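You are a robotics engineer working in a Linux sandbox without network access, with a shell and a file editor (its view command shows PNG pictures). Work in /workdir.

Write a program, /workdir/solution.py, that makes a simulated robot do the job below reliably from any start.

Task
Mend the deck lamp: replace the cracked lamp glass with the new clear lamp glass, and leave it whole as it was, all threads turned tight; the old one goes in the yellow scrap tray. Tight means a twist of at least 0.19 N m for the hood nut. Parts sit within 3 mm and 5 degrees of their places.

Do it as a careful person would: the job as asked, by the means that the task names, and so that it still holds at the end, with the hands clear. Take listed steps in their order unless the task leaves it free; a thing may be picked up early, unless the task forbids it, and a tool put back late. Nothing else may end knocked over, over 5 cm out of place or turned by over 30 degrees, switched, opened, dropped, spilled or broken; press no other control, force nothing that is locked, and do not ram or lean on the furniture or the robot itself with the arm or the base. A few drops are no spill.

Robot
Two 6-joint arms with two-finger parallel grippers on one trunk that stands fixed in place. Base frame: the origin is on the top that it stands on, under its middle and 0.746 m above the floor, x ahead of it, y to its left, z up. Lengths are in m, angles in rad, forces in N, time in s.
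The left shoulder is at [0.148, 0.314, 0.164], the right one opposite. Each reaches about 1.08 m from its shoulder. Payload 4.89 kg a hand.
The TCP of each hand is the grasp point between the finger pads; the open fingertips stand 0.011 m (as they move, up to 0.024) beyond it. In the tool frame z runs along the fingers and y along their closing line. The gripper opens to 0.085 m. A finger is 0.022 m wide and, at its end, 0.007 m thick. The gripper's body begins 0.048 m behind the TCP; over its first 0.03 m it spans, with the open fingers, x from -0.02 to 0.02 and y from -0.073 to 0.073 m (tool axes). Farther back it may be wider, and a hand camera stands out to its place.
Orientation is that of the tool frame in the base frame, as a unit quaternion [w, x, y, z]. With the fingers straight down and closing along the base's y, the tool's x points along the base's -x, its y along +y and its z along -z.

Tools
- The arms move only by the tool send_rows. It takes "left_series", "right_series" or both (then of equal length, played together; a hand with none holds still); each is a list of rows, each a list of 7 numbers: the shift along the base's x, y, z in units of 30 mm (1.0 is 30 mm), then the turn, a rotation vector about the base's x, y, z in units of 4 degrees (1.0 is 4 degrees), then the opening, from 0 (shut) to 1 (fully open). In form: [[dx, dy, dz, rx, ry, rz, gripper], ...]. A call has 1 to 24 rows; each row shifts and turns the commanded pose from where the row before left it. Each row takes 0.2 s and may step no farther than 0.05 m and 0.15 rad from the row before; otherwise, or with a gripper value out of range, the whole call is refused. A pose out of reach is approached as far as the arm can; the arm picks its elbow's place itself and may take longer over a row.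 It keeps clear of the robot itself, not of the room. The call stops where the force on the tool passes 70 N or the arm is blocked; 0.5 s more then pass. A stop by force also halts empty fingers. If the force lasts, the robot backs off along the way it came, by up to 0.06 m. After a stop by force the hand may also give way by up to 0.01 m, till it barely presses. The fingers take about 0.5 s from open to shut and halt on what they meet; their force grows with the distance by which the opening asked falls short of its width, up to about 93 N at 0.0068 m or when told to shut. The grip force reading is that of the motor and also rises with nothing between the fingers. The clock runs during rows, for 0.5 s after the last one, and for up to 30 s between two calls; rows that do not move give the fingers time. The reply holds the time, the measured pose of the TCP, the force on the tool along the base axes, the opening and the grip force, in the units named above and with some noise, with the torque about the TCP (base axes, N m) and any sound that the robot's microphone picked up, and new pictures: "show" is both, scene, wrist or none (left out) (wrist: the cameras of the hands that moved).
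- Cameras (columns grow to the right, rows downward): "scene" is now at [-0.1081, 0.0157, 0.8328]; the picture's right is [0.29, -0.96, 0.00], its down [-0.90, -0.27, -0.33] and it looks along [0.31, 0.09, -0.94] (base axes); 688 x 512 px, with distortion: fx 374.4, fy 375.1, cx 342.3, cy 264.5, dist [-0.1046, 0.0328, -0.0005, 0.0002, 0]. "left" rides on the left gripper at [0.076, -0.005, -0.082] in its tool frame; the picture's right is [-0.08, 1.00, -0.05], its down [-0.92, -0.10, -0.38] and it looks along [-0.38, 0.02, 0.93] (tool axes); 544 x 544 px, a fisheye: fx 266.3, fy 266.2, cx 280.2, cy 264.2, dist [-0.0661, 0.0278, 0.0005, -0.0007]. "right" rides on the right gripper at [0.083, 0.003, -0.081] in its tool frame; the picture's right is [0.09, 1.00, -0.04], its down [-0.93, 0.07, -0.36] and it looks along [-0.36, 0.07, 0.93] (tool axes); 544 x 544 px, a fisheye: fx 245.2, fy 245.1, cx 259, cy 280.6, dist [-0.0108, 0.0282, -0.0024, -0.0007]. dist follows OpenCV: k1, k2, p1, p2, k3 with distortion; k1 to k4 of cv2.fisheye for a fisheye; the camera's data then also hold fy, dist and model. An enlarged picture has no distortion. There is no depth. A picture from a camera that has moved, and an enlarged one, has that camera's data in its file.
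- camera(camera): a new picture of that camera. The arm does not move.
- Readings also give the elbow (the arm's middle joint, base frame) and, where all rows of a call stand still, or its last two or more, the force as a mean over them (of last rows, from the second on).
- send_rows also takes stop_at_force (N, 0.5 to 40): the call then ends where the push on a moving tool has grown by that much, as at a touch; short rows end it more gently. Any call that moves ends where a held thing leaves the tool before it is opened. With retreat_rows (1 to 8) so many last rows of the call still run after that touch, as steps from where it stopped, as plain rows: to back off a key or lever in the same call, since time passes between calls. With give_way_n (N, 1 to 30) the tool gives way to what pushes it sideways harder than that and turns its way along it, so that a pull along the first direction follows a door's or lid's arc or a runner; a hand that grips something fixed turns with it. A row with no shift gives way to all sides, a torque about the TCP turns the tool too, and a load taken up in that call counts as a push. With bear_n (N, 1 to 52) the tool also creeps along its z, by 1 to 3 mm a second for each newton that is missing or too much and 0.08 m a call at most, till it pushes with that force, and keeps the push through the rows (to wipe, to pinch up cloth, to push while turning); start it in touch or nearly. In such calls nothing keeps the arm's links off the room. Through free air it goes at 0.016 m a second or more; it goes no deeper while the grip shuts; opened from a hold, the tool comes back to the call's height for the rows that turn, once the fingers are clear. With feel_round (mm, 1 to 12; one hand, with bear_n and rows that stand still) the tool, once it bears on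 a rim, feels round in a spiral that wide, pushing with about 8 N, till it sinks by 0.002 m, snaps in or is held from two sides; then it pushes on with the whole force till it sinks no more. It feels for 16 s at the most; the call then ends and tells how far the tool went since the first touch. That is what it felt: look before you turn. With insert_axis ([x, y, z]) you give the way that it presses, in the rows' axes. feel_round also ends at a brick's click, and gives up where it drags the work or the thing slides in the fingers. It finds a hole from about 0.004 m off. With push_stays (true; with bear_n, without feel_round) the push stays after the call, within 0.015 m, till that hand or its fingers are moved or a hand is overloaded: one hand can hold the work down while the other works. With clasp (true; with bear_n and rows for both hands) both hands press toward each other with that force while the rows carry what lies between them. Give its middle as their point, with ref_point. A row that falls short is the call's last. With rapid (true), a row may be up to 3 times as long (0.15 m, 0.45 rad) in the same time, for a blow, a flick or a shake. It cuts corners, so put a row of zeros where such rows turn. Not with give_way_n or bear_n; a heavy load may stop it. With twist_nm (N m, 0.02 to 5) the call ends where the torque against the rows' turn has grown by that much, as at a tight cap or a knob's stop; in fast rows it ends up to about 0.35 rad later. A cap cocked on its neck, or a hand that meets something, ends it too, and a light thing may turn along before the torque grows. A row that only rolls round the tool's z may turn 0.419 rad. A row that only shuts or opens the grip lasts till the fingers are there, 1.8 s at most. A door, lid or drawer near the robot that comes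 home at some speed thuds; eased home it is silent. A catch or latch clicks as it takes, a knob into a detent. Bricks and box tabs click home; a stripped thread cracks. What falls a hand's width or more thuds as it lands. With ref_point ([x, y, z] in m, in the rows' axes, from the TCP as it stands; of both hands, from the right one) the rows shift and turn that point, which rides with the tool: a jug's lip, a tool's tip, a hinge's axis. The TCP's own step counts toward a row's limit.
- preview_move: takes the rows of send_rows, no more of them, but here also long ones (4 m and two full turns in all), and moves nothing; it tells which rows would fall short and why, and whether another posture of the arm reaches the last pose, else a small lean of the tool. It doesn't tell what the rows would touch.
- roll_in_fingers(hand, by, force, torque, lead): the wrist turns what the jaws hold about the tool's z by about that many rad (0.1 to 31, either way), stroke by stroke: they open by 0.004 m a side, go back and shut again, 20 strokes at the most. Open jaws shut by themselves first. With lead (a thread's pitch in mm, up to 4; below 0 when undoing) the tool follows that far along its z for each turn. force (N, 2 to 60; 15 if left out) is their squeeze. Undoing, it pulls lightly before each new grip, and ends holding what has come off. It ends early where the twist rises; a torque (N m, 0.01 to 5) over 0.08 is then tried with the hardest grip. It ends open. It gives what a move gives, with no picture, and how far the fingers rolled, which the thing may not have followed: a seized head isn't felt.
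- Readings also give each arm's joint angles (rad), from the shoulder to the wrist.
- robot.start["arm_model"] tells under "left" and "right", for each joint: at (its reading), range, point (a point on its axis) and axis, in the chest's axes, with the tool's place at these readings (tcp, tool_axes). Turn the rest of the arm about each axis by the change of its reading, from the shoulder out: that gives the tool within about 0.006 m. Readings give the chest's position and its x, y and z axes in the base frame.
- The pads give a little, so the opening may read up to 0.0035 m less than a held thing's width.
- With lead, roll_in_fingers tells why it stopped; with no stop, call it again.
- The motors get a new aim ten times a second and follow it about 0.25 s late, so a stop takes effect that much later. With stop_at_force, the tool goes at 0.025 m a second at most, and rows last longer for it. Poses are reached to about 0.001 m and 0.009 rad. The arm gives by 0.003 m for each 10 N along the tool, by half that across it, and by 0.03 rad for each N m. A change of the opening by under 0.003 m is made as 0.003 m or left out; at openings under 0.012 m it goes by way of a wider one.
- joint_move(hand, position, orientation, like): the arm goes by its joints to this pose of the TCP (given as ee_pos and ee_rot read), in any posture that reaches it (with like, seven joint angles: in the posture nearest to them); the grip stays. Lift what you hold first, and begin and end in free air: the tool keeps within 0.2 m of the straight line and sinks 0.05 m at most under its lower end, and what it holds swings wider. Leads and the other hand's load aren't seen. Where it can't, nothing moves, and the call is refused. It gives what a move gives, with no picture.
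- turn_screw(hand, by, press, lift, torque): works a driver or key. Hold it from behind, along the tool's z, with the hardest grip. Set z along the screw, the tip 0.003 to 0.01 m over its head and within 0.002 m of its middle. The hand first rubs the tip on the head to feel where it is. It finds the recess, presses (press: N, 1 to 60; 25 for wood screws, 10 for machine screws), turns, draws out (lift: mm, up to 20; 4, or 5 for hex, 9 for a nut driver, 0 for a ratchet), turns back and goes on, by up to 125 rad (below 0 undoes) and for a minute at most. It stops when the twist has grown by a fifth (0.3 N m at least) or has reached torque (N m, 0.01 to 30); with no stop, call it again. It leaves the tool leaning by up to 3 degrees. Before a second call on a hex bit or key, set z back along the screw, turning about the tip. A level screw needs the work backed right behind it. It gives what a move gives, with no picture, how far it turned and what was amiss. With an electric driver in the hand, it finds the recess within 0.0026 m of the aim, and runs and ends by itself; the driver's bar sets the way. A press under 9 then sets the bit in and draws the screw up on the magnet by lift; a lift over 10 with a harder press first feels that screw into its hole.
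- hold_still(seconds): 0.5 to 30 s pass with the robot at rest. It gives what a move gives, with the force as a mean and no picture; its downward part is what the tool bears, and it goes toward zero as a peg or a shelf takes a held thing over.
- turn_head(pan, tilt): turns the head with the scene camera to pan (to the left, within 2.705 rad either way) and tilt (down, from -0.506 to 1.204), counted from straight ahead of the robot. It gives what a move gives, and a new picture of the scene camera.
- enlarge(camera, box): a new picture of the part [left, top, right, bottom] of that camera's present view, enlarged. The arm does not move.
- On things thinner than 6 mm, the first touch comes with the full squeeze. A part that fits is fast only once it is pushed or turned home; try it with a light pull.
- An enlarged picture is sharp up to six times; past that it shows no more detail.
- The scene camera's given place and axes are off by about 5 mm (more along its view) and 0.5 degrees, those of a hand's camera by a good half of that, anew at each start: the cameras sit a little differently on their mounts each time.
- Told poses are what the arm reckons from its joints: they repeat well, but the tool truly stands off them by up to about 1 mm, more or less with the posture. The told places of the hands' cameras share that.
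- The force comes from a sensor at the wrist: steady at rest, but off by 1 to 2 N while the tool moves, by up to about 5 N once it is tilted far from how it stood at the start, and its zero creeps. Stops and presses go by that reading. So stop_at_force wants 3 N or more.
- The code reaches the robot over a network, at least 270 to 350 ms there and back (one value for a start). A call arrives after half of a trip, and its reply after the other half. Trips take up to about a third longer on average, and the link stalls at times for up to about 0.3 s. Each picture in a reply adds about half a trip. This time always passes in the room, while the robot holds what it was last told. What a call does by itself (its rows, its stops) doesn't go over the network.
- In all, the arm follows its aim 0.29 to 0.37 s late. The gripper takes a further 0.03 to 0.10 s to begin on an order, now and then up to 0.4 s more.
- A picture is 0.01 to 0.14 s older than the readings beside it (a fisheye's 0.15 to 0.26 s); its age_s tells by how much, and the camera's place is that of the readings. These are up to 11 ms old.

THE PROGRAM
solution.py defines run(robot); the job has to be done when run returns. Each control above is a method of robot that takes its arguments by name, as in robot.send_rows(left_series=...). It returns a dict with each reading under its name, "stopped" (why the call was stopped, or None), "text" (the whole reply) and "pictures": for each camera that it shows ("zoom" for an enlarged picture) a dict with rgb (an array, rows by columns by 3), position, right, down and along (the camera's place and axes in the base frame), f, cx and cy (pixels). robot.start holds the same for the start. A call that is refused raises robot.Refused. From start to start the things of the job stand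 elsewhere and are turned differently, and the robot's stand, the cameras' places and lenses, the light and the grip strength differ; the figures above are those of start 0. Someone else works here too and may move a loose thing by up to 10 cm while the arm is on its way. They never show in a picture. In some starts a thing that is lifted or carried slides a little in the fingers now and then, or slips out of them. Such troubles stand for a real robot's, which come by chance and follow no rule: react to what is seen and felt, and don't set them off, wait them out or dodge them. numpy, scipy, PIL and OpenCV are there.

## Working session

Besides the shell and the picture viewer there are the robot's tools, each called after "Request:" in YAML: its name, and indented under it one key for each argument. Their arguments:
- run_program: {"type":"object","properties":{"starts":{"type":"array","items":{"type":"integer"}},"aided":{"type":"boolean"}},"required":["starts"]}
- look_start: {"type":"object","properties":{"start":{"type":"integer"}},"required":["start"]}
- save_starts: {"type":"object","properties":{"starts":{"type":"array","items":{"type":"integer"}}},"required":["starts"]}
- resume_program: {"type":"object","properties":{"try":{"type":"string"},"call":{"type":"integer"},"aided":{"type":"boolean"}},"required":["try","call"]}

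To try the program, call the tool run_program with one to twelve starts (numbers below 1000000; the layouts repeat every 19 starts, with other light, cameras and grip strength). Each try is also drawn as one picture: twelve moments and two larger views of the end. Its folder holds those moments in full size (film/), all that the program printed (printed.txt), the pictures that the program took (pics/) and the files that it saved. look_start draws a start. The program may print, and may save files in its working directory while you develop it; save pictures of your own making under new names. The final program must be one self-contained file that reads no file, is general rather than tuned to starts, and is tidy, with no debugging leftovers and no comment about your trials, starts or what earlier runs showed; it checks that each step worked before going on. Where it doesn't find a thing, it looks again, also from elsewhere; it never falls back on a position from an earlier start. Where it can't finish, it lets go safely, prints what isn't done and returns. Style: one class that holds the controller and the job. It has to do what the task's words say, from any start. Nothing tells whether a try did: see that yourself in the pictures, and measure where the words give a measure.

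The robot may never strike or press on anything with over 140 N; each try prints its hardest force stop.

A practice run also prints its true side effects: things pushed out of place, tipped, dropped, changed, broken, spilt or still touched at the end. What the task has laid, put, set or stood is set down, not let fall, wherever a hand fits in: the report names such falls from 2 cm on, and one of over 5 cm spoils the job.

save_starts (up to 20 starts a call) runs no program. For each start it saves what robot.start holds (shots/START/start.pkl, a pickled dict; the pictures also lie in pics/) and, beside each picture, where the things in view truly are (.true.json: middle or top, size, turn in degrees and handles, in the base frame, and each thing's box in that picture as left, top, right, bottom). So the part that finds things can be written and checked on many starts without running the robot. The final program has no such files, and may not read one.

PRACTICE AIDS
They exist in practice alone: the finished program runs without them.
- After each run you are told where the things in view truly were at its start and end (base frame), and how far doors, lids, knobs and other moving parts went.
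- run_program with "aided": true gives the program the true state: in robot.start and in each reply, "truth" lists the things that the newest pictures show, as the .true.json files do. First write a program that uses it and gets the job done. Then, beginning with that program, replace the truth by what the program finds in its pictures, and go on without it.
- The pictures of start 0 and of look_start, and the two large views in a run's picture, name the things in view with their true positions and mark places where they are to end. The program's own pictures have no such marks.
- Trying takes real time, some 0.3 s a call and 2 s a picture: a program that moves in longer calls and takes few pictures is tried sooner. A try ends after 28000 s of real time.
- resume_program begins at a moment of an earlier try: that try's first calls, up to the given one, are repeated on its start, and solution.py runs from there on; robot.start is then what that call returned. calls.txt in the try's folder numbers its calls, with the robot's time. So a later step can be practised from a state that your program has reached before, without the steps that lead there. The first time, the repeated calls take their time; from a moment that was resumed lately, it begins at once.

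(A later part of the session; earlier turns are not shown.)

```bash
cd /workdir/dev; wc -l src/*.py; cat src/00_head.py src/01_shapes.py src/02_parts.py src/05_init.py
```

```text
   55 src/00_head.py
  136 src/01_shapes.py
   35 src/02_parts.py
   77 src/05_init.py
  236 src/10_arm.py
  212 src/20_eye.py
  455 src/30_hand.py
  216 src/40_job.py
 1422 total
"""Mends the deck lamp: nuts and hood off, cracked glass to the tray, clear glass in, hood and nuts on."""
from contextlib import suppress
from functools import partial

import cv2
import numpy as np
from scipy import ndimage
from scipy.optimize import least_squares
from scipy.sparse.csgraph import dijkstra
from scipy.spatial.distance import cdist
from scipy.spatial.transform import Rotation

TWISTS = (.4, .33, .27)    # N m on a nut, all above the 0.19 that is asked for; the lesser ones if the pads slip
HOLD_FORCE = 28.0          # N with which the left hand presses the lamp on the table
LEANS = {"cracked glass": [.26], "clear glass": [0, -.13]}    # rad: they keep the wrist off the nearer shoulder
UP = np.array([0.0, 0.0, 1.0])
DEG = np.pi / 180
SIDE = {"left": -1.0, "right": 1.0}
AXES = ("right", "down", "along")
REST = {"left": np.array([-2.3, .12, .77, 0, np.pi / 2, 0]), "right": np.array([0, .2, .62, 0, np.pi / 2, 0])}
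KNUCKLES, GUARD = slice(45, 47), .011    # the robot keeps the left arm this much farther from these balls of the right hand
CELL = .004
GRID = np.stack(np.meshgrid(np.arange(-.2, .8, CELL), np.arange(-.8, .8, CELL), 0, indexing="ij"), -1)[:, :, 0]
MAST = np.vstack([np.c_[np.linspace([-.015, 0, .1], [-.155, 0, .8], 28), np.full(28, .027)],
                  np.c_[np.linspace([-.12, 0, .085], [.04, 0, .085], 6), np.full(6, .038)],
                  [[-.13, 0, .87, .09]]])


def unit(v):
    return v / np.linalg.norm(v, axis=-1, keepdims=True)


def dot(a, b):
    return (a * b).sum(-1)


def level(angle):
    """The level unit vector at this angle from the base's x."""
    return np.stack([np.cos(angle), np.sin(angle), np.zeros_like(angle)], -1)


def spin(vector):
    return Rotation.from_rotvec(vector).as_matrix()


def down(yaw, lean=0.0):
    """Tool axes with the fingers down, turned by yaw and leaning about the closing line."""
    return spin(yaw * UP) @ np.diag([-1.0, 1.0, -1.0]) @ spin([0, lean, 0])


def tips(width):
    """How far the fingertips stand beyond the TCP at this opening."""
    return np.sqrt(.0575 ** 2 - (width / 2 - .0055) ** 2) - .033


def circle(r, z, count=40):
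    """Outline points of a level circle, in mm: x, y, z, radius, angle, share of the near side, slope, facing."""
    return [(0, 0, z, r, a, 0, 0, 1) for a in np.linspace(0, 2 * np.pi, count, endpoint=False)]


def front(r, z, count=16, far=0):
    """The half of a level circle that is turned to the camera, or away from it."""
    return [(0, 0, z, r, np.pi * far, share, 0, 1) for share in np.linspace(-.9, .9, count)]


def flanks(r, low, high, count=6):
    """The two sides of an upright cylinder, as the camera sees them."""
    return [(0, 0, z, r, 0, side, np.pi / 2, 1) for z in np.linspace(low, high, count) for side in (-1, 1)]


def edge(a, b, count=8):
    dx, dy, dz = np.subtract(b, a)
    direction = (np.arctan2(dy, dx) - np.pi / 2, 0, np.arctan2(dz, np.hypot(dx, dy)))
    return [(*point, 0, *direction, 0) for point in np.linspace(a, b, count)]


def moved(shape, x=0.0, y=0.0, z=0.0):
    return [(q[0] + x, q[1] + y, q[2] + z, *q[3:]) for q in shape]


def project(picture, points):
    c = (points - picture["position"]) @ np.array([picture["right"], picture["down"], picture["along"]]).T
    off = np.hypot(c[..., 0], c[..., 1]) + 1e-9
    k = picture.get("dist", np.zeros(5))
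    if picture.get("model") == "fisheye":
        t = np.arctan2(off, c[..., 2])
    else:
        t, k = np.minimum(off / np.maximum(c[..., 2], 1e-3), 20), [k[0], k[1], k[4], 0]
    gain = t * np.polyval([*k[::-1], 1], t * t) / off
    return np.stack([picture["f"] * c[..., 0] * gain + picture["cx"],
                     picture.get("fy", picture["f"]) * c[..., 1] * gain + picture["cy"]], -1)


def sample(image, pixels):
    return cv2.remap(image, pixels.astype(np.float32), None, cv2.INTER_LINEAR)


def edges(picture):
    """Thin edges, each as the cosine and sine of twice its direction."""
    if "edges" not in picture:
        smooth = cv2.GaussianBlur(picture["rgb"].astype(np.float32), (0, 0), .7 if "model" in picture else 1.4)
        dx, dy = cv2.Scharr(smooth, -1, 1, 0), cv2.Scharr(smooth, -1, 0, 1)
        tensor = ((dx + 1j * dy) ** 2).sum(-1)
        slope = np.sqrt(tensor)
        noise = max(np.median(np.abs(slope)), 12.0)
        thin = cv2.Canny(slope.real.astype(np.int16), slope.imag.astype(np.int16), 2 * noise, 3.5 * noise, L2gradient=True)
        field = (thin > 0) * tensor / (np.abs(tensor) + (3 * noise) ** 2)
        picture["edges"] = np.dstack([field.real, field.imag]).astype(np.float32)
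    return picture["edges"]


def frame(pose):
    """The axes of a pose (x, y, z, yaw, tilt about x, tilt about y, size)."""
    return Rotation.from_euler("ZXY", pose[..., 3:6]).as_matrix()


def lies(pose):
    """Whether a pose is that of a part on its side."""
    return pose[5] > 1


def outline(shape, poses, eye):
    """Points and tangents of a shape at these poses, seen from an eye."""
    x, y, z, r, angle, share, slope, facing = np.array(shape).T
    axes = frame(poses)
    size = poses[:, 6:] / 1000
    seen = np.einsum("ni,nij->nj", eye - poses[:, :3], axes) / size
    dx, dy = seen[:, :1] - x, seen[:, 1:2] - y
    angle = angle + facing * np.arctan2(dy, dx) + share * np.arccos(np.minimum(r / np.hypot(dx, dy), .7))
    cos, sin = np.cos(angle), np.sin(angle)
    points = np.stack([x + r * cos, y + r * sin, z + 0 * cos], -1) * size[..., None]
    tangents = np.stack([-sin * np.cos(slope), cos * np.cos(slope), np.sin(slope) + 0 * cos], -1)
    return poses[:, None, :3] + points @ axes.transpose(0, 2, 1), tangents @ axes.transpose(0, 2, 1)


def support(picture, shape, poses, blur):
    """For each pose, the share of the shape's outline that lies on edges of the picture."""
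    field, shares = cv2.GaussianBlur(edges(picture), (0, 0), blur) * (2.4 * blur), []
    for some in np.array_split(poses, len(poses) // 500 + 1):
        points, tangents = outline(shape, some, picture["position"])
        pixels = project(picture, points)
        u, v = np.moveaxis(unit(project(picture, points + 2e-4 * tangents) - pixels + 1e-9), -1, 0)
        cos, sin = np.moveaxis(sample(field, pixels), -1, 0)
        shares.append(np.clip(cos * (v * v - u * u) - 2 * sin * u * v, -.3, 1.1).mean(1))
    return np.concatenate(shares)


def match(picture, shape, guess, span, random, count=3000):
    """The pose within a span of the guess at which the shape fits the picture best, and how well it fits."""
    guess, span = np.asarray(guess, float), np.asarray(span, float)
    pixels = project(picture, outline(shape, guess + np.eye(8, 7, -1) * 1e-3, picture["position"])[0])
    per_pixel = 1e-3 / (np.linalg.norm(pixels[1:] - pixels[0], axis=-1).mean(1) + 1e-6)
    blur = 1.5
    while np.prod(np.maximum(span / per_pixel / blur, 1)) > count:
        blur *= 1.1
    poses = np.vstack([guess, guess + random.uniform(-1, 1, (count, 7)) * span])
    while True:
        score = support(picture, shape, poses, max(blur, 1.3))
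        poses = poses[np.argsort(-score)]
        if blur < .3:
            return poses[:5].mean(0), score.max()
        if blur > 1.3:
            cells = np.floor(poses[:, :4] / per_pixel[:4] / blur / 2)
            poses = poses[np.sort(np.unique(cells, axis=0, return_index=True)[1])[:50]]
        else:
            poses = poses[:16]
        steps = random.normal(size=(12 * len(poses), 7)) * np.minimum(.8 * blur * per_pixel, span / 2)
        poses = np.clip(np.vstack([poses, np.repeat(poses, 12, 0) + steps]), guess - span, guess + span)
        blur *= .78


def coloured(picture, z, hue, spread, saturation):
    """The cells of GRID, at a height, that show a colour once the picture is balanced on the green top."""
    points = GRID + z * UP
    pixels = project(picture, points)
    pixels[unit(points - picture["position"]) @ picture["along"] < .55] = -9
    rgb = sample(cv2.GaussianBlur(picture["rgb"].astype(np.float32), (0, 0), .8), pixels)
    lit = rgb[(rgb.min(-1) > 35) & (np.linalg.norm(GRID - [.25, 0, 0], axis=-1) < .45)]
    greenness = lit[:, 1] / lit[:, [0, 2]].max(1)
    top = np.median(lit[greenness >= np.percentile(greenness, 70)], axis=0)
    h, s, v = np.moveaxis(cv2.cvtColor(rgb / top * np.float32([.4, .49, .38]), cv2.COLOR_RGB2HSV), -1, 0)
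    return (np.abs((h - hue + 180) % 360 - 180) < spread) & (s > saturation) & (v > .1)


def blobs(mask):
    """The connected patches of a mask as points of GRID, the largest first."""
    labels = ndimage.label(mask)[0]
    sizes = np.bincount(labels.ravel())[1:]
    return [GRID[labels == i + 1] for i in np.argsort(-sizes)[:12]]


# Outlines and measures of the things in mm, at size 1. Nuts, posts and glasses count from their top,
# the hood from the top of its arms, the lamp and the leaflet from the table.
POST_Y, POST_Z, PITCH = 62.5, 157.0, .001
NUT = circle(13.2, 0) + front(14, -.85, 20) + front(14, -14.5) + circle(4.15, 0, 16) + front(3.63, -.52, 8, far=1)
LYING_NUT = circle(13.4, 0, 24) + circle(4.15, 0, 8) + front(14, -14.5, 20) + flanks(14, -13, -2, 10)
POST = circle(2.16, 0, 20) + front(3.25, -1.8, 8, far=1) + flanks(3.25, -12, -3)
COLLAR = circle(8, -21.2, 24) + front(8, -27, 8)
GLASS = circle(30.2, 0) + circle(26.9, 0) + flanks(30.2, -80, -10, 8) + front(30.2, -86)
LYING_GLASS = circle(30.2, 0, 24) + flanks(30.2, -82, -4, 20) + front(30.2, -86)
HOOD = circle(42, 0, 36) + circle(11.8, 50.6, 20) + front(19.4, 43.3, 10)
NUTTED_HOOD = HOOD + moved(circle(13.6, 15, 24), y=POST_Y) + moved(circle(13.6, 15, 24), y=-POST_Y)
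TANK = front(81, 5) + circle(81, 32) + moved(circle(9.45, 54.6, 16), x=57.5)
OPEN_LAMP = TANK + circle(35.5, 59.5) + circle(32.4, 59.5, 20)
LEAFLET = edge((-92, -200, 0), (-92, 200, 0), 30) + edge((48, -200, 253), (48, 200, 253), 20)
for end in (-1, 1):
    HOOD += moved(circle(4.35, 0, 10), y=POST_Y * end) + edge((-12, 75.4 * end, 0), (12, 75.4 * end, 0))
    HOOD += edge((13.8, 45 * end, 0), (13.8, 74 * end, 0)) + edge((-13.8, 45 * end, 0), (-13.8, 74 * end, 0))
    LEAFLET += edge((-92, 200 * end, 0), (48, 200 * end, 253), 25)
    OPEN_LAMP += moved((POST + COLLAR)[::2], y=POST_Y * end, z=POST_Z)
HOODED_LAMP = TANK + moved(HOOD, z=143)
WHOLE_LAMP = TANK + moved(NUTTED_HOOD, z=143)

# seat: height on the lamp; foot: height on the table; width and depth: where the fingertips take it;
# free: the lift that frees it from the lamp; pillars (y, radius, top) and balls (y, z, radius): its bulk.
KINDS = {
    "nut": dict(shape=NUT, seat=158, foot=15, top=0, width=28, depth=-11.5, free=16,
                pillars=[(0, 15, 0)], balls=[(0, -7, 15)]),
    "hood": dict(shape=HOOD, seat=143, foot=14, top=51, width=39, depth=24, free=23,
                 pillars=[(0, 42, 11), (0, 20, 51), (-60, 20, 0), (60, 20, 0)],
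                 balls=[(0, 22, 42), (-60, 6, 20), (60, 6, 20)]),
    "glass": dict(shape=GLASS, seat=136, foot=86, top=0, width=60.4, depth=-28, free=14,
                  pillars=[(0, 31, 0)], balls=[(0, -22, 34), (0, -43, 34), (0, -62, 34)])}
NUTS = ("right nut", "left nut")


class LampJob:
    def __init__(self, robot):
        self.robot, self.now = robot, robot.start
        self.random = np.random.default_rng(0)
        self.width = {hand: self.now[hand + "_gripper_width"] for hand in SIDE}
        self.squeeze = {hand: 0.0 for hand in SIDE}
        self.load = {hand: [] for hand in SIDE}
        self.aim = {hand: self.pose(hand) for hand in SIDE}
        self.first_pose = self.pose()
        self.lenses = dict(robot.start["pictures"])
        self.mount = {"scene": np.zeros(6), "right": np.zeros(6)}
        self.table, self.size = 0.0, 1.0
        self.leaflet = np.array([[-1, 0, 0, -2.0]])
        self.walls = np.array([[-1, 0, 0, -2.0], [0, -1, 0, -.72], [0, 1, 0, -.72]])
        self.posts = None           # the tips of the lamp's right and left post
        self.tray = None            # the tray's outline
        self.bare = None            # the cells of GRID that show the table
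        self.fitted = {*NUTS, "hood", "cracked glass"}
        self.loose = {}             # poses of the parts that are not on the lamp
        self.held = None            # the part in the right hand: name, place and axes in the tool frame
        self.unloaded = None        # the left hand's force reading from before it pressed on the lamp

    # ---------------------------------------------------------------- what is where

    def measure(self, name, key):
        return np.array(KINDS[name.split()[-1]][key]) * self.size / 1000

    def shape(self, name, lying=False):
        if lying:
            return LYING_NUT if name in NUTS else LYING_GLASS
        return NUTTED_HOOD if name == "hood" and self.fitted >= set(NUTS) else KINDS[name.split()[-1]]["shape"]

    def lamp(self):
        dx, dy, _ = self.posts[1] - self.posts[0]
        return np.array([*self.posts.mean(0)[:2], self.table, np.arctan2(-dx, dy), 0, 0, self.size])

    def set_lamp(self, pose):
        self.size = pose[6]
        self.posts = pose[:3] + np.array([(0, -POST_Y, POST_Z), (0, POST_Y, POST_Z)]) @ frame(pose).T * self.size / 1000

    def seat(self, name):
        """The pose of a part when it is home on the lamp."""
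        pose = self.lamp()
        pose[2] += self.measure(name, "seat")
        if name in NUTS:
            pose[:2] = self.posts[NUTS.index(name), :2]
        return pose

    def place(self, name):
        return self.seat(name) if name in self.fitted else self.loose[name]

    def middle(self, name, pose):
        return pose[:3] - frame(pose)[:, 2] * self.measure(name, "foot") / 2

    def pillars(self, name, pose):
        if lies(pose):
            width, length = self.measure(name, "width"), self.measure(name, "foot")
            return [(*self.middle(name, pose)[:2], np.hypot(width, length) / 2, self.table + width)]
        return [(*(pose[:3] + y * level(pose[3] + np.pi / 2))[:2], r, pose[2] + top)
                for y, r, top in self.measure(name, "pillars")]

    def things(self):
        """What stands on the table, as upright pillars (x, y, radius, top)."""
        things, s = {"mast": [(0, 0, .055, .03)]}, self.size
        if self.posts is not None:
            lamp = self.lamp()
            things["tank"] = [(*lamp[:2], .081 * s, self.table + .047 * s)]
            things["fittings"] = [(*(lamp[:3] + .0575 * s * level(lamp[3]))[:2], .01, self.table + .055 * s),
                                  (*lamp[:2], .018, self.table + .09 * s)]
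            things["posts"] = [(x, y, .008, z) for x, y, z in self.posts]
            things.update({name: self.pillars(name, self.place(name)) for name in (*sorted(self.fitted), *self.loose)})
        if self.tray is not None:
            corners = cv2.boxPoints(cv2.minAreaRect(self.tray * 1000)) / 1000
            rim = np.linspace(corners, np.roll(corners, 1, 0), 6, endpoint=False).reshape(-1, 2)
            things["tray"] = [(x, y, .004, self.table + .033) for x, y in rim]
        return things
```

```bash
cd /workdir/dev; cat src/10_arm.py
```

```text
    # ---------------------------------------------------------------- arm geometry

    @staticmethod
    def posture(hand, p, R):
        """Tool poses as (heading, wrist reach, wrist height, wrist pitch, wrist bend, roll)."""
        side, z = SIDE[hand], R[..., 2]
        w = p - .242 * z - [.06, -.42 * side, .164]
        with np.errstate(invalid="ignore"):
            heading = np.arctan2(w[..., 1], w[..., 0]) - side * np.arcsin(.134 / np.hypot(w[..., 0], w[..., 1]))
        u, n = level(heading), side * level(heading + np.pi / 2)
        pitch = np.arctan2(-dot(z, u), -z[..., 2])
        a = np.cos(pitch)[..., None] * u - np.sin(pitch)[..., None] * UP
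        w = w - .1 * a
        roll = side * np.arctan2(dot(R[..., 0], np.cross(a, z)), -dot(R[..., 0], a))
        return np.stack([heading, dot(w, u), w[..., 2], pitch, np.arccos(np.clip(dot(z, n), -1, 1)), roll], -1)

    @staticmethod
    def links(hand, postures):
        """The tool's pose, whether the joints allow it, and the arm's links as rods."""
        side = SIDE[hand]
        heading, reach, height, pitch, bend, roll = (postures[..., i, None] for i in range(6))
        u, n = level(heading[..., 0]), side * level(heading[..., 0] + np.pi / 2)
        with np.errstate(invalid="ignore"):
            fold = np.arccos((reach ** 2 + height ** 2 - .425 ** 2 - .392 ** 2) / (2 * .425 * .392))
        lean = np.arctan2(reach, height) - np.arctan2(.392 * np.sin(fold), .425 + .392 * np.cos(fold))
        shoulder = np.array([.06, -.42 * side, .164]) + 0 * u
        elbow = shoulder + .007 * n + .425 * (np.sin(lean) * u + np.cos(lean) * UP)
        wrist = shoulder + .007 * n + reach * u + height * UP
        a = np.cos(pitch) * u - np.sin(pitch) * UP
        flange = wrist + .127 * n + .1 * a
        z = np.cos(bend) * n - np.sin(bend) * (np.sin(pitch) * u + np.cos(pitch) * UP)
        x = np.sin(side * roll) * np.cross(a, z) - np.cos(roll) * a
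        joints = np.concatenate([heading, lean, fold, lean + fold - pitch, bend, roll], -1)
        allowed = ((joints > [-2.9, -1.6, .3, -1.1, .4, -3.0]) & (joints < [2.9, 1.9, 2.76, 4.7, 2.72, 3.0])).all(-1)
        allowed &= np.hypot(reach, np.maximum(height + .08, 0))[..., 0] > .167
        rods = [(shoulder - .1 * UP, shoulder + .02 * UP, (.09, .065, .065), 3), (shoulder + .05 * n, shoulder + .13 * n, .06, 3),
                (shoulder + .13 * n, elbow + .13 * n, .087, 10), (elbow + .013 * n, elbow + .133 * n, .058, 3),
                (elbow, wrist + .04 * (wrist - elbow), .055, 10), (wrist - .01 * n, wrist + .12 * n, .042, 4),
                (flange - .11 * a, flange - .04 * a, .042, 2), (flange - .02 * z, flange + .135 * z, .042, 5)]
        return flange + .242 * z, np.stack([x, np.cross(z, x), z], -1), allowed, rods

    def balls(self, hand, postures, width=None, load=None):
        """The arm, the hand and its load as balls: centres, radii and whether the joints allow it."""
        p, R, allowed, rods = self.links(hand, postures)
        half = (self.width[hand] if width is None else width) / 2
        end = tips(2 * half)
        tool = [(0, 0, -.07, .032), (.081, 0, -.104, .03), (.05, 0, -.12, .025), (-.045, 0, -.09, .02), (-.045, 0, -.12, .02)]
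        for y, z, r in ((.05, -.072, .027), (half / 2 + .035, -.048, .021), (half + .015, -.026, .018),
                        (half + .003, end - .027, .013), (half + .001, end - .009, .012)):
            tool += [(0, y, z, r), (0, -y, z, r)]
        tool = np.array(tool + list(self.load[hand] if load is None else load))
        centres = [np.linspace(a, b, count, axis=-2) for a, b, _, count in rods]
        centres.append(p[..., None, :] + np.einsum("...ij,kj->...ki", R, tool[:, :3]))
        radii = [np.full(count, r) for _, _, r, count in rods] + [tool[:, 3]]
        return np.concatenate(centres, -2), np.concatenate(radii), allowed

    def gaps(self, hand, postures, width=None, load=None, skip=(), other=None):
        """Distances [posture, ball, obstacle]; the obstacles end with the pillars of the known things."""
        centres, radii, allowed = self.balls(hand, postures, width, load)
        flat = centres.reshape(-1, 3)
        if other is None:
            mate = "left" if hand == "right" else "right"
            other = np.column_stack(self.balls(mate, self.stance(mate))[:2])
        own = np.ones(centres.shape[:2])
        for first, near in ((29, slice(0, 16)), (40, slice(0, 30))):
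            apart = np.linalg.norm(centres[:, first:, None] - centres[:, None, near], axis=-1) - radii[near]
            own[:, first:] = apart.min(-1)
        pillars = np.array([q for name, group in self.things().items() if name not in skip for q in group])
        beside, above = cdist(flat[:, :2], pillars[:, :2]) - pillars[:, 2], flat[:, 2:] - pillars[:, 3]
        found = np.column_stack([
            own.ravel(), (cdist(flat, other[:, :3]) - other[:, 3]).min(1), (cdist(flat, MAST[:, :3]) - MAST[:, 3]).min(1),
            (flat @ self.leaflet[:, :3].T - self.leaflet[:, 3]).max(1), flat @ self.walls[:, :3].T - self.walls[:, 3],
            flat[:, 2] - self.table,
            np.hypot(np.maximum(beside, 0), np.maximum(above, 0)) + np.minimum(np.maximum(beside, above), 0)])
        found = found.reshape(*centres.shape[:2], -1) - radii[:, None]
        found[:, KNUCKLES, 1] -= GUARD * (hand == "right")
        found[:, :3] = 1
        found[~allowed] = -1
        return found

    def room(self, hand, poses, **options):
        """The least clearance at each of these tool poses, with the table left out."""
        postures = self.posture(hand, np.array([p for p, _ in poses]), np.array([R for _, R in poses]))
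        found = self.gaps(hand, postures, **options)
        found[:, 51:, 4 + len(self.walls)] = 1
        return found.min((1, 2))

    def between(self, hand, a, b, step):
        """Postures from a to b, such that nothing on the arm moves much more than a step at a time."""
        centres = self.balls(hand, np.linspace(a, b, 6))[0]
        longest = 5 * np.nan_to_num(np.linalg.norm(np.diff(centres, axis=0), axis=-1)).max()
        return np.linspace(a, b, int(longest / step) + 2)

    def route(self, hand, goal, margin=.018):
        """A short and low chain of postures to the goal that keeps clear of everything, or None."""
        ends = np.array([self.stance(hand), goal])
        at_ends = self.gaps(hand, ends)
        if at_ends[1].min() < -.02:
            return None
        need = np.minimum(at_ends.min(0), margin) - .003
        upright = np.abs(ends[:, 3:5] - [0, np.pi / 2]).max() < .4
        scatter = np.array([.25, .08, .08, 0, 0, .3] if upright else [.35, .08, .1, .4, .3, .4])
        nodes = np.vstack([ends + [0, 0, rise, 0, 0, 0] for rise in (0, .02, .04, .07, .1, .14, .19, .25)])
        for count in (40, 120, 240):
            extra = ends[0] + self.random.uniform(-.1, 1.1, (count, 1)) * (ends[1] - ends[0])
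            extra += self.random.normal(size=(count, 6)) * scatter + [0, 0, .05, 0, 0, 0]
            nodes = np.vstack([nodes, extra])
            nodes = nodes[(self.gaps(hand, nodes) >= need).all((1, 2))]
            p = self.links(hand, nodes)[0]
            cost = cdist(p, p) + .08 * cdist(nodes[:, [0, 3, 4, 5]], nodes[:, [0, 3, 4, 5]]) + .04
            if self.load[hand]:
                cost *= 1 + 4 * (p[:, None, 2] + p[None, :, 2])
            clear = set()
            for _ in range(400):
                before = dijkstra(cost, indices=1, return_predecessors=True)[1]
                if before[0] < 0:
                    break
                chain = [0]
                while chain[-1] != 1:
                    chain.append(before[chain[-1]])
                for i, j in zip(chain, chain[1:]):
                    if (i, j) not in clear and (self.gaps(hand, self.between(hand, nodes[i], nodes[j], .018)) < need).any():
                        cost[i, j] = cost[j, i] = 0
                        break
                    clear.add((i, j))
                else:
                    return nodes[chain]
        return None

    # ---------------------------------------------------------------- motion

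    def call(self, name, **arguments):
        reply = getattr(self.robot, name)(**arguments)
        if "right_ee_pos" in reply:
            self.now = reply
        return reply

    def pose(self, hand="right"):
        w, x, y, z = self.now[hand + "_ee_rot"]
        return np.array(self.now[hand + "_ee_pos"]), Rotation.from_quat([x, y, z, w]).as_matrix()

    def stance(self, hand):
        return self.posture(hand, *self.pose(hand))

    def force(self, hand="right"):
        return np.array(self.now.get(hand + "_mean force", self.now[hand + "_force"]))

    def row(self, hand="right", shift=(0, 0, 0), turn=(0, 0, 0), width=None):
        """One row, from a shift in m, a turn in rad and the opening in m that is to be kept from then on."""
        if width is not None:
            self.width[hand] = float(np.clip(width, 0, .085))
        asked = self.width[hand] - self.squeeze[hand]
        return [*(float(v) / .03 for v in shift), *(float(v) / DEG / 4 for v in turn), float(np.clip(asked / .085, 0, 1))]

    def send(self, hand, rows, **options):
        """Plays rows and keeps track of the commanded pose; returns why they were stopped or fell short, if so."""
        for i in range(0, len(rows), 24):
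            reply = self.call("send_rows", **{hand + "_series": rows[i:i + 24]}, show="none", **options)
            if reply["stopped"] or "out of reach" in reply["text"]:
                self.aim[hand] = self.pose(hand)
                return reply["stopped"] or "out of reach"
            for row in np.array(rows[i:i + 24]):
                p, R = self.aim[hand]
                self.aim[hand] = p + .03 * row[:3], spin(4 * DEG * row[3:6]) @ R
        return ""

    def anchor(self, hand):
        """After a move in free air, the commanded pose lies within the arm's precision of the measured one."""
        (p, R), (here, axes) = self.aim[hand], self.pose(hand)
        turn = Rotation.from_matrix(axes.T @ R).as_rotvec()
        self.aim[hand] = here + axes @ np.clip((p - here) @ axes, -.0006, .0006), axes @ spin(np.clip(turn, -.006, .006))

    def shift(self, hand, by, turn=(0, 0, 0), step=.025, rest=0, **options):
        """A straight move by a shift and a turn."""
        by, turn = np.asarray(by, float), np.asarray(turn, float)
        count = int(max(np.linalg.norm(by) / step, np.linalg.norm(turn) / .12)) + 1
        return self.send(hand, [self.row(hand, by / count, turn / count)] * count + [self.row(hand)] * rest, **options)

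    def line(self, hand, p, R=None, **options):
        """A straight move to a pose in free air."""
        here, axes = self.aim[hand]
        turn = np.zeros(3) if R is None else Rotation.from_matrix(R @ axes.T).as_rotvec()
        stopped = self.shift(hand, p - here, turn, **options)
        self.anchor(hand)
        return stopped

    def rows_along(self, hand, chain):
        rows = []
        for a, b in zip(chain, chain[1:]):
            postures = self.between(hand, a, b, .03 if self.load[hand] else .045)
            postures = np.linspace(a, b, max(len(postures), int(np.abs(b - a)[[0, 3, 4, 5]].max() / .12) + 2))
            p, R = self.links(hand, postures)[:2]
            turns = Rotation.from_matrix(R[1:] @ R[:-1].transpose(0, 2, 1)).as_rotvec()
            for by, turn in zip(np.diff(p, axis=0), turns):
                parts = int(max(np.linalg.norm(by) / .049, np.linalg.norm(turn) / .148)) + 1
                rows += [self.row(hand, by / parts, turn / parts)] * parts
            rows.append(self.row(hand))
        return rows[:-1]

    def travel(self, hand, p, R, needed=True):
        """Goes to a pose by a clear route; returns whether it got there with what it held."""
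        for _ in range(3):
            goal = self.posture(hand, p, R)
            chain = self.route(hand, goal)
            if chain is None:
                chain = self.route(hand, goal, .008)
            if chain is None:
                break
            chain[0] = self.posture(hand, *self.aim[hand])
            stopped = self.send(hand, self.rows_along(hand, chain))
            self.anchor(hand)
            if self.load[hand] and not self.holding():
                return False
            here, axes = self.pose(hand)
            if not stopped and np.linalg.norm(here - p) < .004 and np.abs(axes - R).max() < .03:
                return True
            if np.linalg.norm(self.force(hand)) > 12:
                self.shift(hand, .015 * unit(self.force(hand)), step=.005)
                break
            if hand == "right" and "other arm" in self.now["text"]:
                self.let_lamp_go()
        if needed:
            raise RuntimeError(f"there is no clear way for the {hand} arm")
        return False

    def rest(self, hand):
        """Takes an arm up and out of the scene camera's way; returns whether it still holds what it held."""
        return np.abs(self.stance(hand) - REST[hand]).max() < .03 or self.travel(hand, *self.links(hand, REST[hand])[:2])

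    def open(self, width, hand="right"):
        self.squeeze[hand], self.load[hand] = 0.0, []
        self.send(hand, [self.row(hand, width=width)])

    def holding(self):
        return abs(self.now["right_gripper_width"] - self.width["right"]) < .006 and self.now["right_grasp_force"] > 5
```

```bash
cd /workdir/dev; cat src/20_eye.py
```

```text
    # ---------------------------------------------------------------- seeing

    def corrected(self, picture, camera):
        """The picture with what is known of the error in its camera's mounting taken out."""
        axes = np.array([picture[key] for key in AXES])
        return dict(picture, position=picture["position"] + self.mount[camera][:3] @ axes,
                    **dict(zip(AXES, spin(self.mount[camera][3:]) @ axes)))

    def picture(self, camera):
        return self.corrected(self.call("camera", camera=camera)["pictures"][camera], camera)

    def lens(self, camera):
        """The data of a camera where it is now."""
        lens = self.corrected(self.lenses[camera], camera)
        if camera == "right":
            (p, R), (first_p, first_R) = self.pose(), self.first_pose
            lens["position"] = p + R @ first_R.T @ (lens["position"] - first_p)
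            lens.update({key: R @ first_R.T @ lens[key] for key in AXES})
        return lens

    def look(self, shape, guess, span, camera="right", count=3000, hidden=()):
        """Enlarges the view around a guess; returns the shape's best pose there and how well it fits."""
        lens, span = self.lens(camera), np.pad(span, (0, 7 - len(span)))
        corners = guess + span * [(x, y, z, 0, 0, 0, 1) for x in (-1, 1) for y in (-1, 1) for z in (-1, 1)]
        whole = np.array(lens["rgb"].shape[1::-1])
        pixels = np.clip(project(lens, outline(shape, corners, lens["position"])[0]).reshape(-1, 2), 0, whole)
        half = np.clip(np.ptp(pixels, axis=0).max() / 2 + 3, whole[1] / 12, whole[1] / 3)
        middle = np.clip((pixels.min(0) + pixels.max(0)) / 2, half, whole - half)
        box = [int(v) for v in (*(middle - half), *(middle + half))]
        picture = self.corrected(self.call("enlarge", camera=camera, box=box)["pictures"]["zoom"], camera)
        for name in hidden:
            covered = project(picture, outline(self.shape(name), self.place(name)[None], picture["position"])[0][0])
            cv2.fillConvexPoly(edges(picture), cv2.convexHull(covered.astype(np.int32)), 0)
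        return match(picture, shape, guess, span, self.random, count)

    def find(self, shape, guess, span, camera="right", least=.42, count=3000):
        """The shape's pose within a span of the guess, or None if it is not there."""
        pose, fit = self.look(shape, guess, span, camera, count)
        return pose if fit >= least else None

    def lamp_shape(self):
        return WHOLE_LAMP if self.fitted >= set(NUTS) else HOODED_LAMP if "hood" in self.fitted else OPEN_LAMP

    def spot_lamp(self):
        """Finds the lamp among the red things that the scene camera shows; returns its rough pose."""
        for pan in (None, 0.0, .6, -.6):
            if pan is not None:
                self.lenses["scene"] = self.call("turn_head", pan=pan, tilt=1.2)["pictures"]["scene"]
            red = ndimage.binary_closing(coloured(self.picture("scene"), self.table + .05, 4, 20, .5), iterations=2)
            for patch in blobs(red)[:3]:
                guess = np.array([*patch.mean(0)[:2], self.table, 0, 0, 0, .94])
                pose = self.find(self.lamp_shape(), guess, [.025, .025, 0, np.pi / 2, 0, 0, .12], "scene", .35, 30000)
                if pose is not None:
                    return pose
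        raise RuntimeError("the lamp is not to be seen")

    def spot_leaflet(self, picture):
        """Fences off the leaflet and all that lies behind it."""
        pose, fit = match(picture, LEAFLET, [.45, 0, self.table, 0, 0, 0, 1.05], [.2, .4, 0, .6, 0, 0, .13], self.random, 60000)
        if fit < .4:
            self.leaflet = np.array([[0, 0, 1, .3], [-1, 0, 0, -self.lamp()[0] - .16], [0, -1, 0, .25]])
            return
        normals = unit(np.array([(0, 1, 0), (0, -1, 0), (-253, 0, 140), (1, 0, 0), (0, 0, 1.0)]))
        offsets = dot(normals, np.array([(0, 200, 0), (0, -200, 0), (-92, 0, 0), (92, 0, 0), (0, 0, 253)]))
        normals = normals @ frame(pose).T
        self.leaflet = np.column_stack([normals, normals @ pose[:3] + offsets * pose[6] / 1000 + .005])
        self.walls[0, 3] = -pose[0] - .11

    def spot_tray(self, picture):
        """Takes the tray's outline from a picture; returns whether it shows the tray."""
        yellow = ndimage.binary_opening(coloured(picture, self.table + .025, 44, 14, .42), iterations=3)
        for patch in blobs(yellow):
            hull = cv2.convexHull(patch[:, :2].astype(np.float32))
            sides = cv2.minAreaRect(hull * 1000)[1]
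            if min(sides) > 80 and max(sides) < 240:
                self.tray = hull
                return True
        return False

    def scan(self, name, around, reach, camera="scene", lying=False):
        """The likeliest pose of a part that stands or lies on the table within reach of a point, and how well it fits."""
        guess = np.array([*around[:2], self.table + self.measure(name, "foot"), around[3], 0, 0, self.size])
        shape, turn = self.shape(name, lying), np.pi / 2 if name == "hood" else 0
        if lying:
            guess[2], guess[5], turn = self.table + self.measure(name, "width") / 2, np.pi / 2, np.pi
        others = [other for other in (*self.fitted, *self.loose) if other != name and (lying or self.shape(other) is shape)]
        rough, _ = self.look(shape, guess, [reach, reach, 0, turn], camera, 60000 if lying else 30000, others)
        return self.look(shape, rough, [.01, .01, 0, turn / 10], camera)

    def scans(self, name, around):
        """Yields ever wider scans for a part: from the head, then with the hand's camera from several sides."""
        ways = (False,) if name == "hood" else (False, True)
        self.rest("right")
        yield [self.scan(name, around, .13)], .6
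        self.let_lamp_go()
        yield [self.scan(name, around, reach, lying=lying) for lying in ways for reach in (.07, .15)], .6
        aside = [around + [dx, dy, 0, 0, 0, 0, 0] for dx, dy in ((0, .15), (.15, .3), (.15, 0), (0, -.15), (.2, -.3))]
        yield [self.scan(name, point, .15, lying=lying) for lying in ways for point in aside], .55
        for dx, dy, yaw in ((0, .1, 90), (-.05, 0, 170), (.1, 0, 20), (0, .25, 90), (.08, .12, 150)):
            view = np.array([around[0] + dx, around[1] + dy, .25]), down(yaw * DEG)
            if self.room("right", [view])[0] > .015 and self.travel("right", *view, needed=False):
                below = [*self.lens("right")["position"], around[3]]
                yield [self.scan(name, below, .15, "right", lying) for lying in ways], .55
        yield [], .42

    def search(self, name, around):
        """Looks for a part till the best fit at a place where the hand can get is good enough."""
        self.fitted.discard(name)
        self.loose.pop(name, None)
        best, best_fit = None, 0.0
        for found, enough in self.scans(name, around):
            for pose, fit in found:
                fit -= .08 * lies(pose)
                beside = np.linalg.norm((self.middle(name, pose) - self.lamp()[:3])[:2]) > .08 * self.size
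                if fit > best_fit and beside and self.grips(name, pose, False)[1].max() > -.03:
                    best, best_fit = pose, fit
            if best_fit >= enough:
                self.loose[name] = best
                return
        raise RuntimeError(f"the {name} is not to be seen")

    def sight_lamp(self, ends=()):
        """Takes the lamp's place, and that of these bare posts, from the hand's camera; returns whether it is there."""
        pose = self.find(self.lamp_shape(), self.lamp(), [.012, .012, 0, .15], least=.3)
        if pose is not None:
            self.set_lamp(pose)
        reach, missed = .01 if pose is None else .004, not ends
        for end in ends:
            tip = self.find(POST, np.array([*self.posts[end], *self.lamp()[3:]]), [reach, reach], least=.5)
            if tip is None:
                missed = True
            else:
                self.posts[end] = tip[:3]
        return pose is not None or not missed

    def sight_lamp_again(self):
        """Finds a lamp that is no longer where it was."""
        self.rest("right")
        self.let_lamp_go()
        self.set_lamp(np.array([*self.spot_lamp()[:6], self.size]))

    def sight_held(self):
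        """Sees how the held part sits in the fingers; returns whether it is still seen or felt there."""
        name, offset, axes = self.held
        p, R = self.pose()
        guess = np.array([*(p + R @ offset), *Rotation.from_matrix(R @ axes).as_euler("ZXY"), self.size])
        for wide, least in ((1, .54), (2.5, .42)):
            span = np.array([.004, .004, .011, .08 * (name == "hood"), .03, .1]) * wide
            pose = self.find(self.shape(name), guess, span, least=least, count=int(12000 * wide))
            if pose is not None:
                self.held = name, R.T @ (pose[:3] - p), R.T @ frame(pose)
                return True
        self.send("right", [self.row()])
        return self.holding()

    # ---------------------------------------------------------------- calibration

    def view_nuts(self):
        """Looks at the nuts from several sides: (end, camera's place, camera's axes, nut in the camera's frame at size 1)."""
        sights, span = [], [.02, .02, .02]
        for along, rise, yaw, ends in ((0, .075, 90, [0]), (0, .035, 48, [0]), (0, .035, 132, [0]), (0, .03, 90, [0]),
                                       (.5, .075, 90, [0, 1]), (.5, .075, 170, [0, 1])):
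            views = [(self.posts[0] + share * (self.posts[1] - self.posts[0]) + rise * UP, down(self.lamp()[3] + yaw * DEG))
                     for share in along - np.array([0, .15, .3, .45])]
            room = np.minimum(self.room("right", views, skip=("posts", *self.fitted)), .022) - .0015 * np.arange(4)
            if room.max() < .003 or not self.travel("right", *views[room.argmax()], needed=False):
                continue
            for end in ends:
                pose = self.find(NUT, self.seat(NUTS[end]), span, least=.5, count=6000)
                if pose is None:
                    continue
                lens = self.lens("right")
                axes = np.array([lens[key] for key in AXES])
                if not sights:
                    error, span = pose[:3] - self.seat(NUTS[end])[:3], [.012, .012, .008]
                    self.posts, self.table = self.posts + error, self.table + error[2]
                sights.append((end, lens["position"], axes, axes @ (pose[:3] - lens["position"]) / self.size))
            if not sights:
                break
        return sights

    def calibrate(self):
        """Finds the hand camera's true mounting, the lamp's size and the posts' places; returns whether all agrees."""
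        sights = self.view_nuts()
        if len(sights) < 5 or len({sight[0] for sight in sights}) < 2:
            return False
        ends, eyes, axes, seen = (np.array(column) for column in zip(*sights))

        def errors(x):
            tops = np.column_stack([x[6:10].reshape(2, 2), [x[10], x[10]]])
            miss = np.einsum("nij,nj->ni", axes, tops[ends] - eyes) - x[:3] - x[11] * seen @ spin(x[3:6])
            miss -= .7 * unit(seen) * dot(miss, unit(seen))[:, None]
            apart = np.linalg.norm(tops[1] - tops[0]) - 2 * POST_Y * x[11] / 1000
            return np.r_[miss.ravel(), apart, x[:3] @ axes[0] @ UP, .02 * x[3:6]] * 1000

        fit = least_squares(errors, np.r_[np.zeros(6), self.posts[:, :2].ravel(), self.posts[0, 2], self.size],
                            loss="soft_l1", f_scale=.2)
        if np.abs(fit.fun).max() > 1.5:
            return False
        self.size, top = fit.x[11], fit.x[10]
        self.table = top - self.measure("nut", "seat")
        self.posts = np.column_stack([fit.x[6:10].reshape(2, 2), np.full(2, self.table + POST_Z * self.size / 1000)])
        self.open(.014)
        self.travel("right", self.seat(NUTS[0])[:3] + (tips(.014) + .012) * UP, down(self.lamp()[3] + np.pi / 2))
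        touched = self.shift("right", -.024 * UP, step=.0012, stop_at_force=3)
        error = (self.pose()[0][2] - tips(.014) + .0005 - top) * UP
        self.shift("right", .02 * UP)
        if touched:
            self.mount["right"] += fit.x[:6] + np.r_[axes[0] @ error, 0, 0, 0]
            self.posts, self.table = self.posts + error, self.table + error[2]
        return bool(touched)
```

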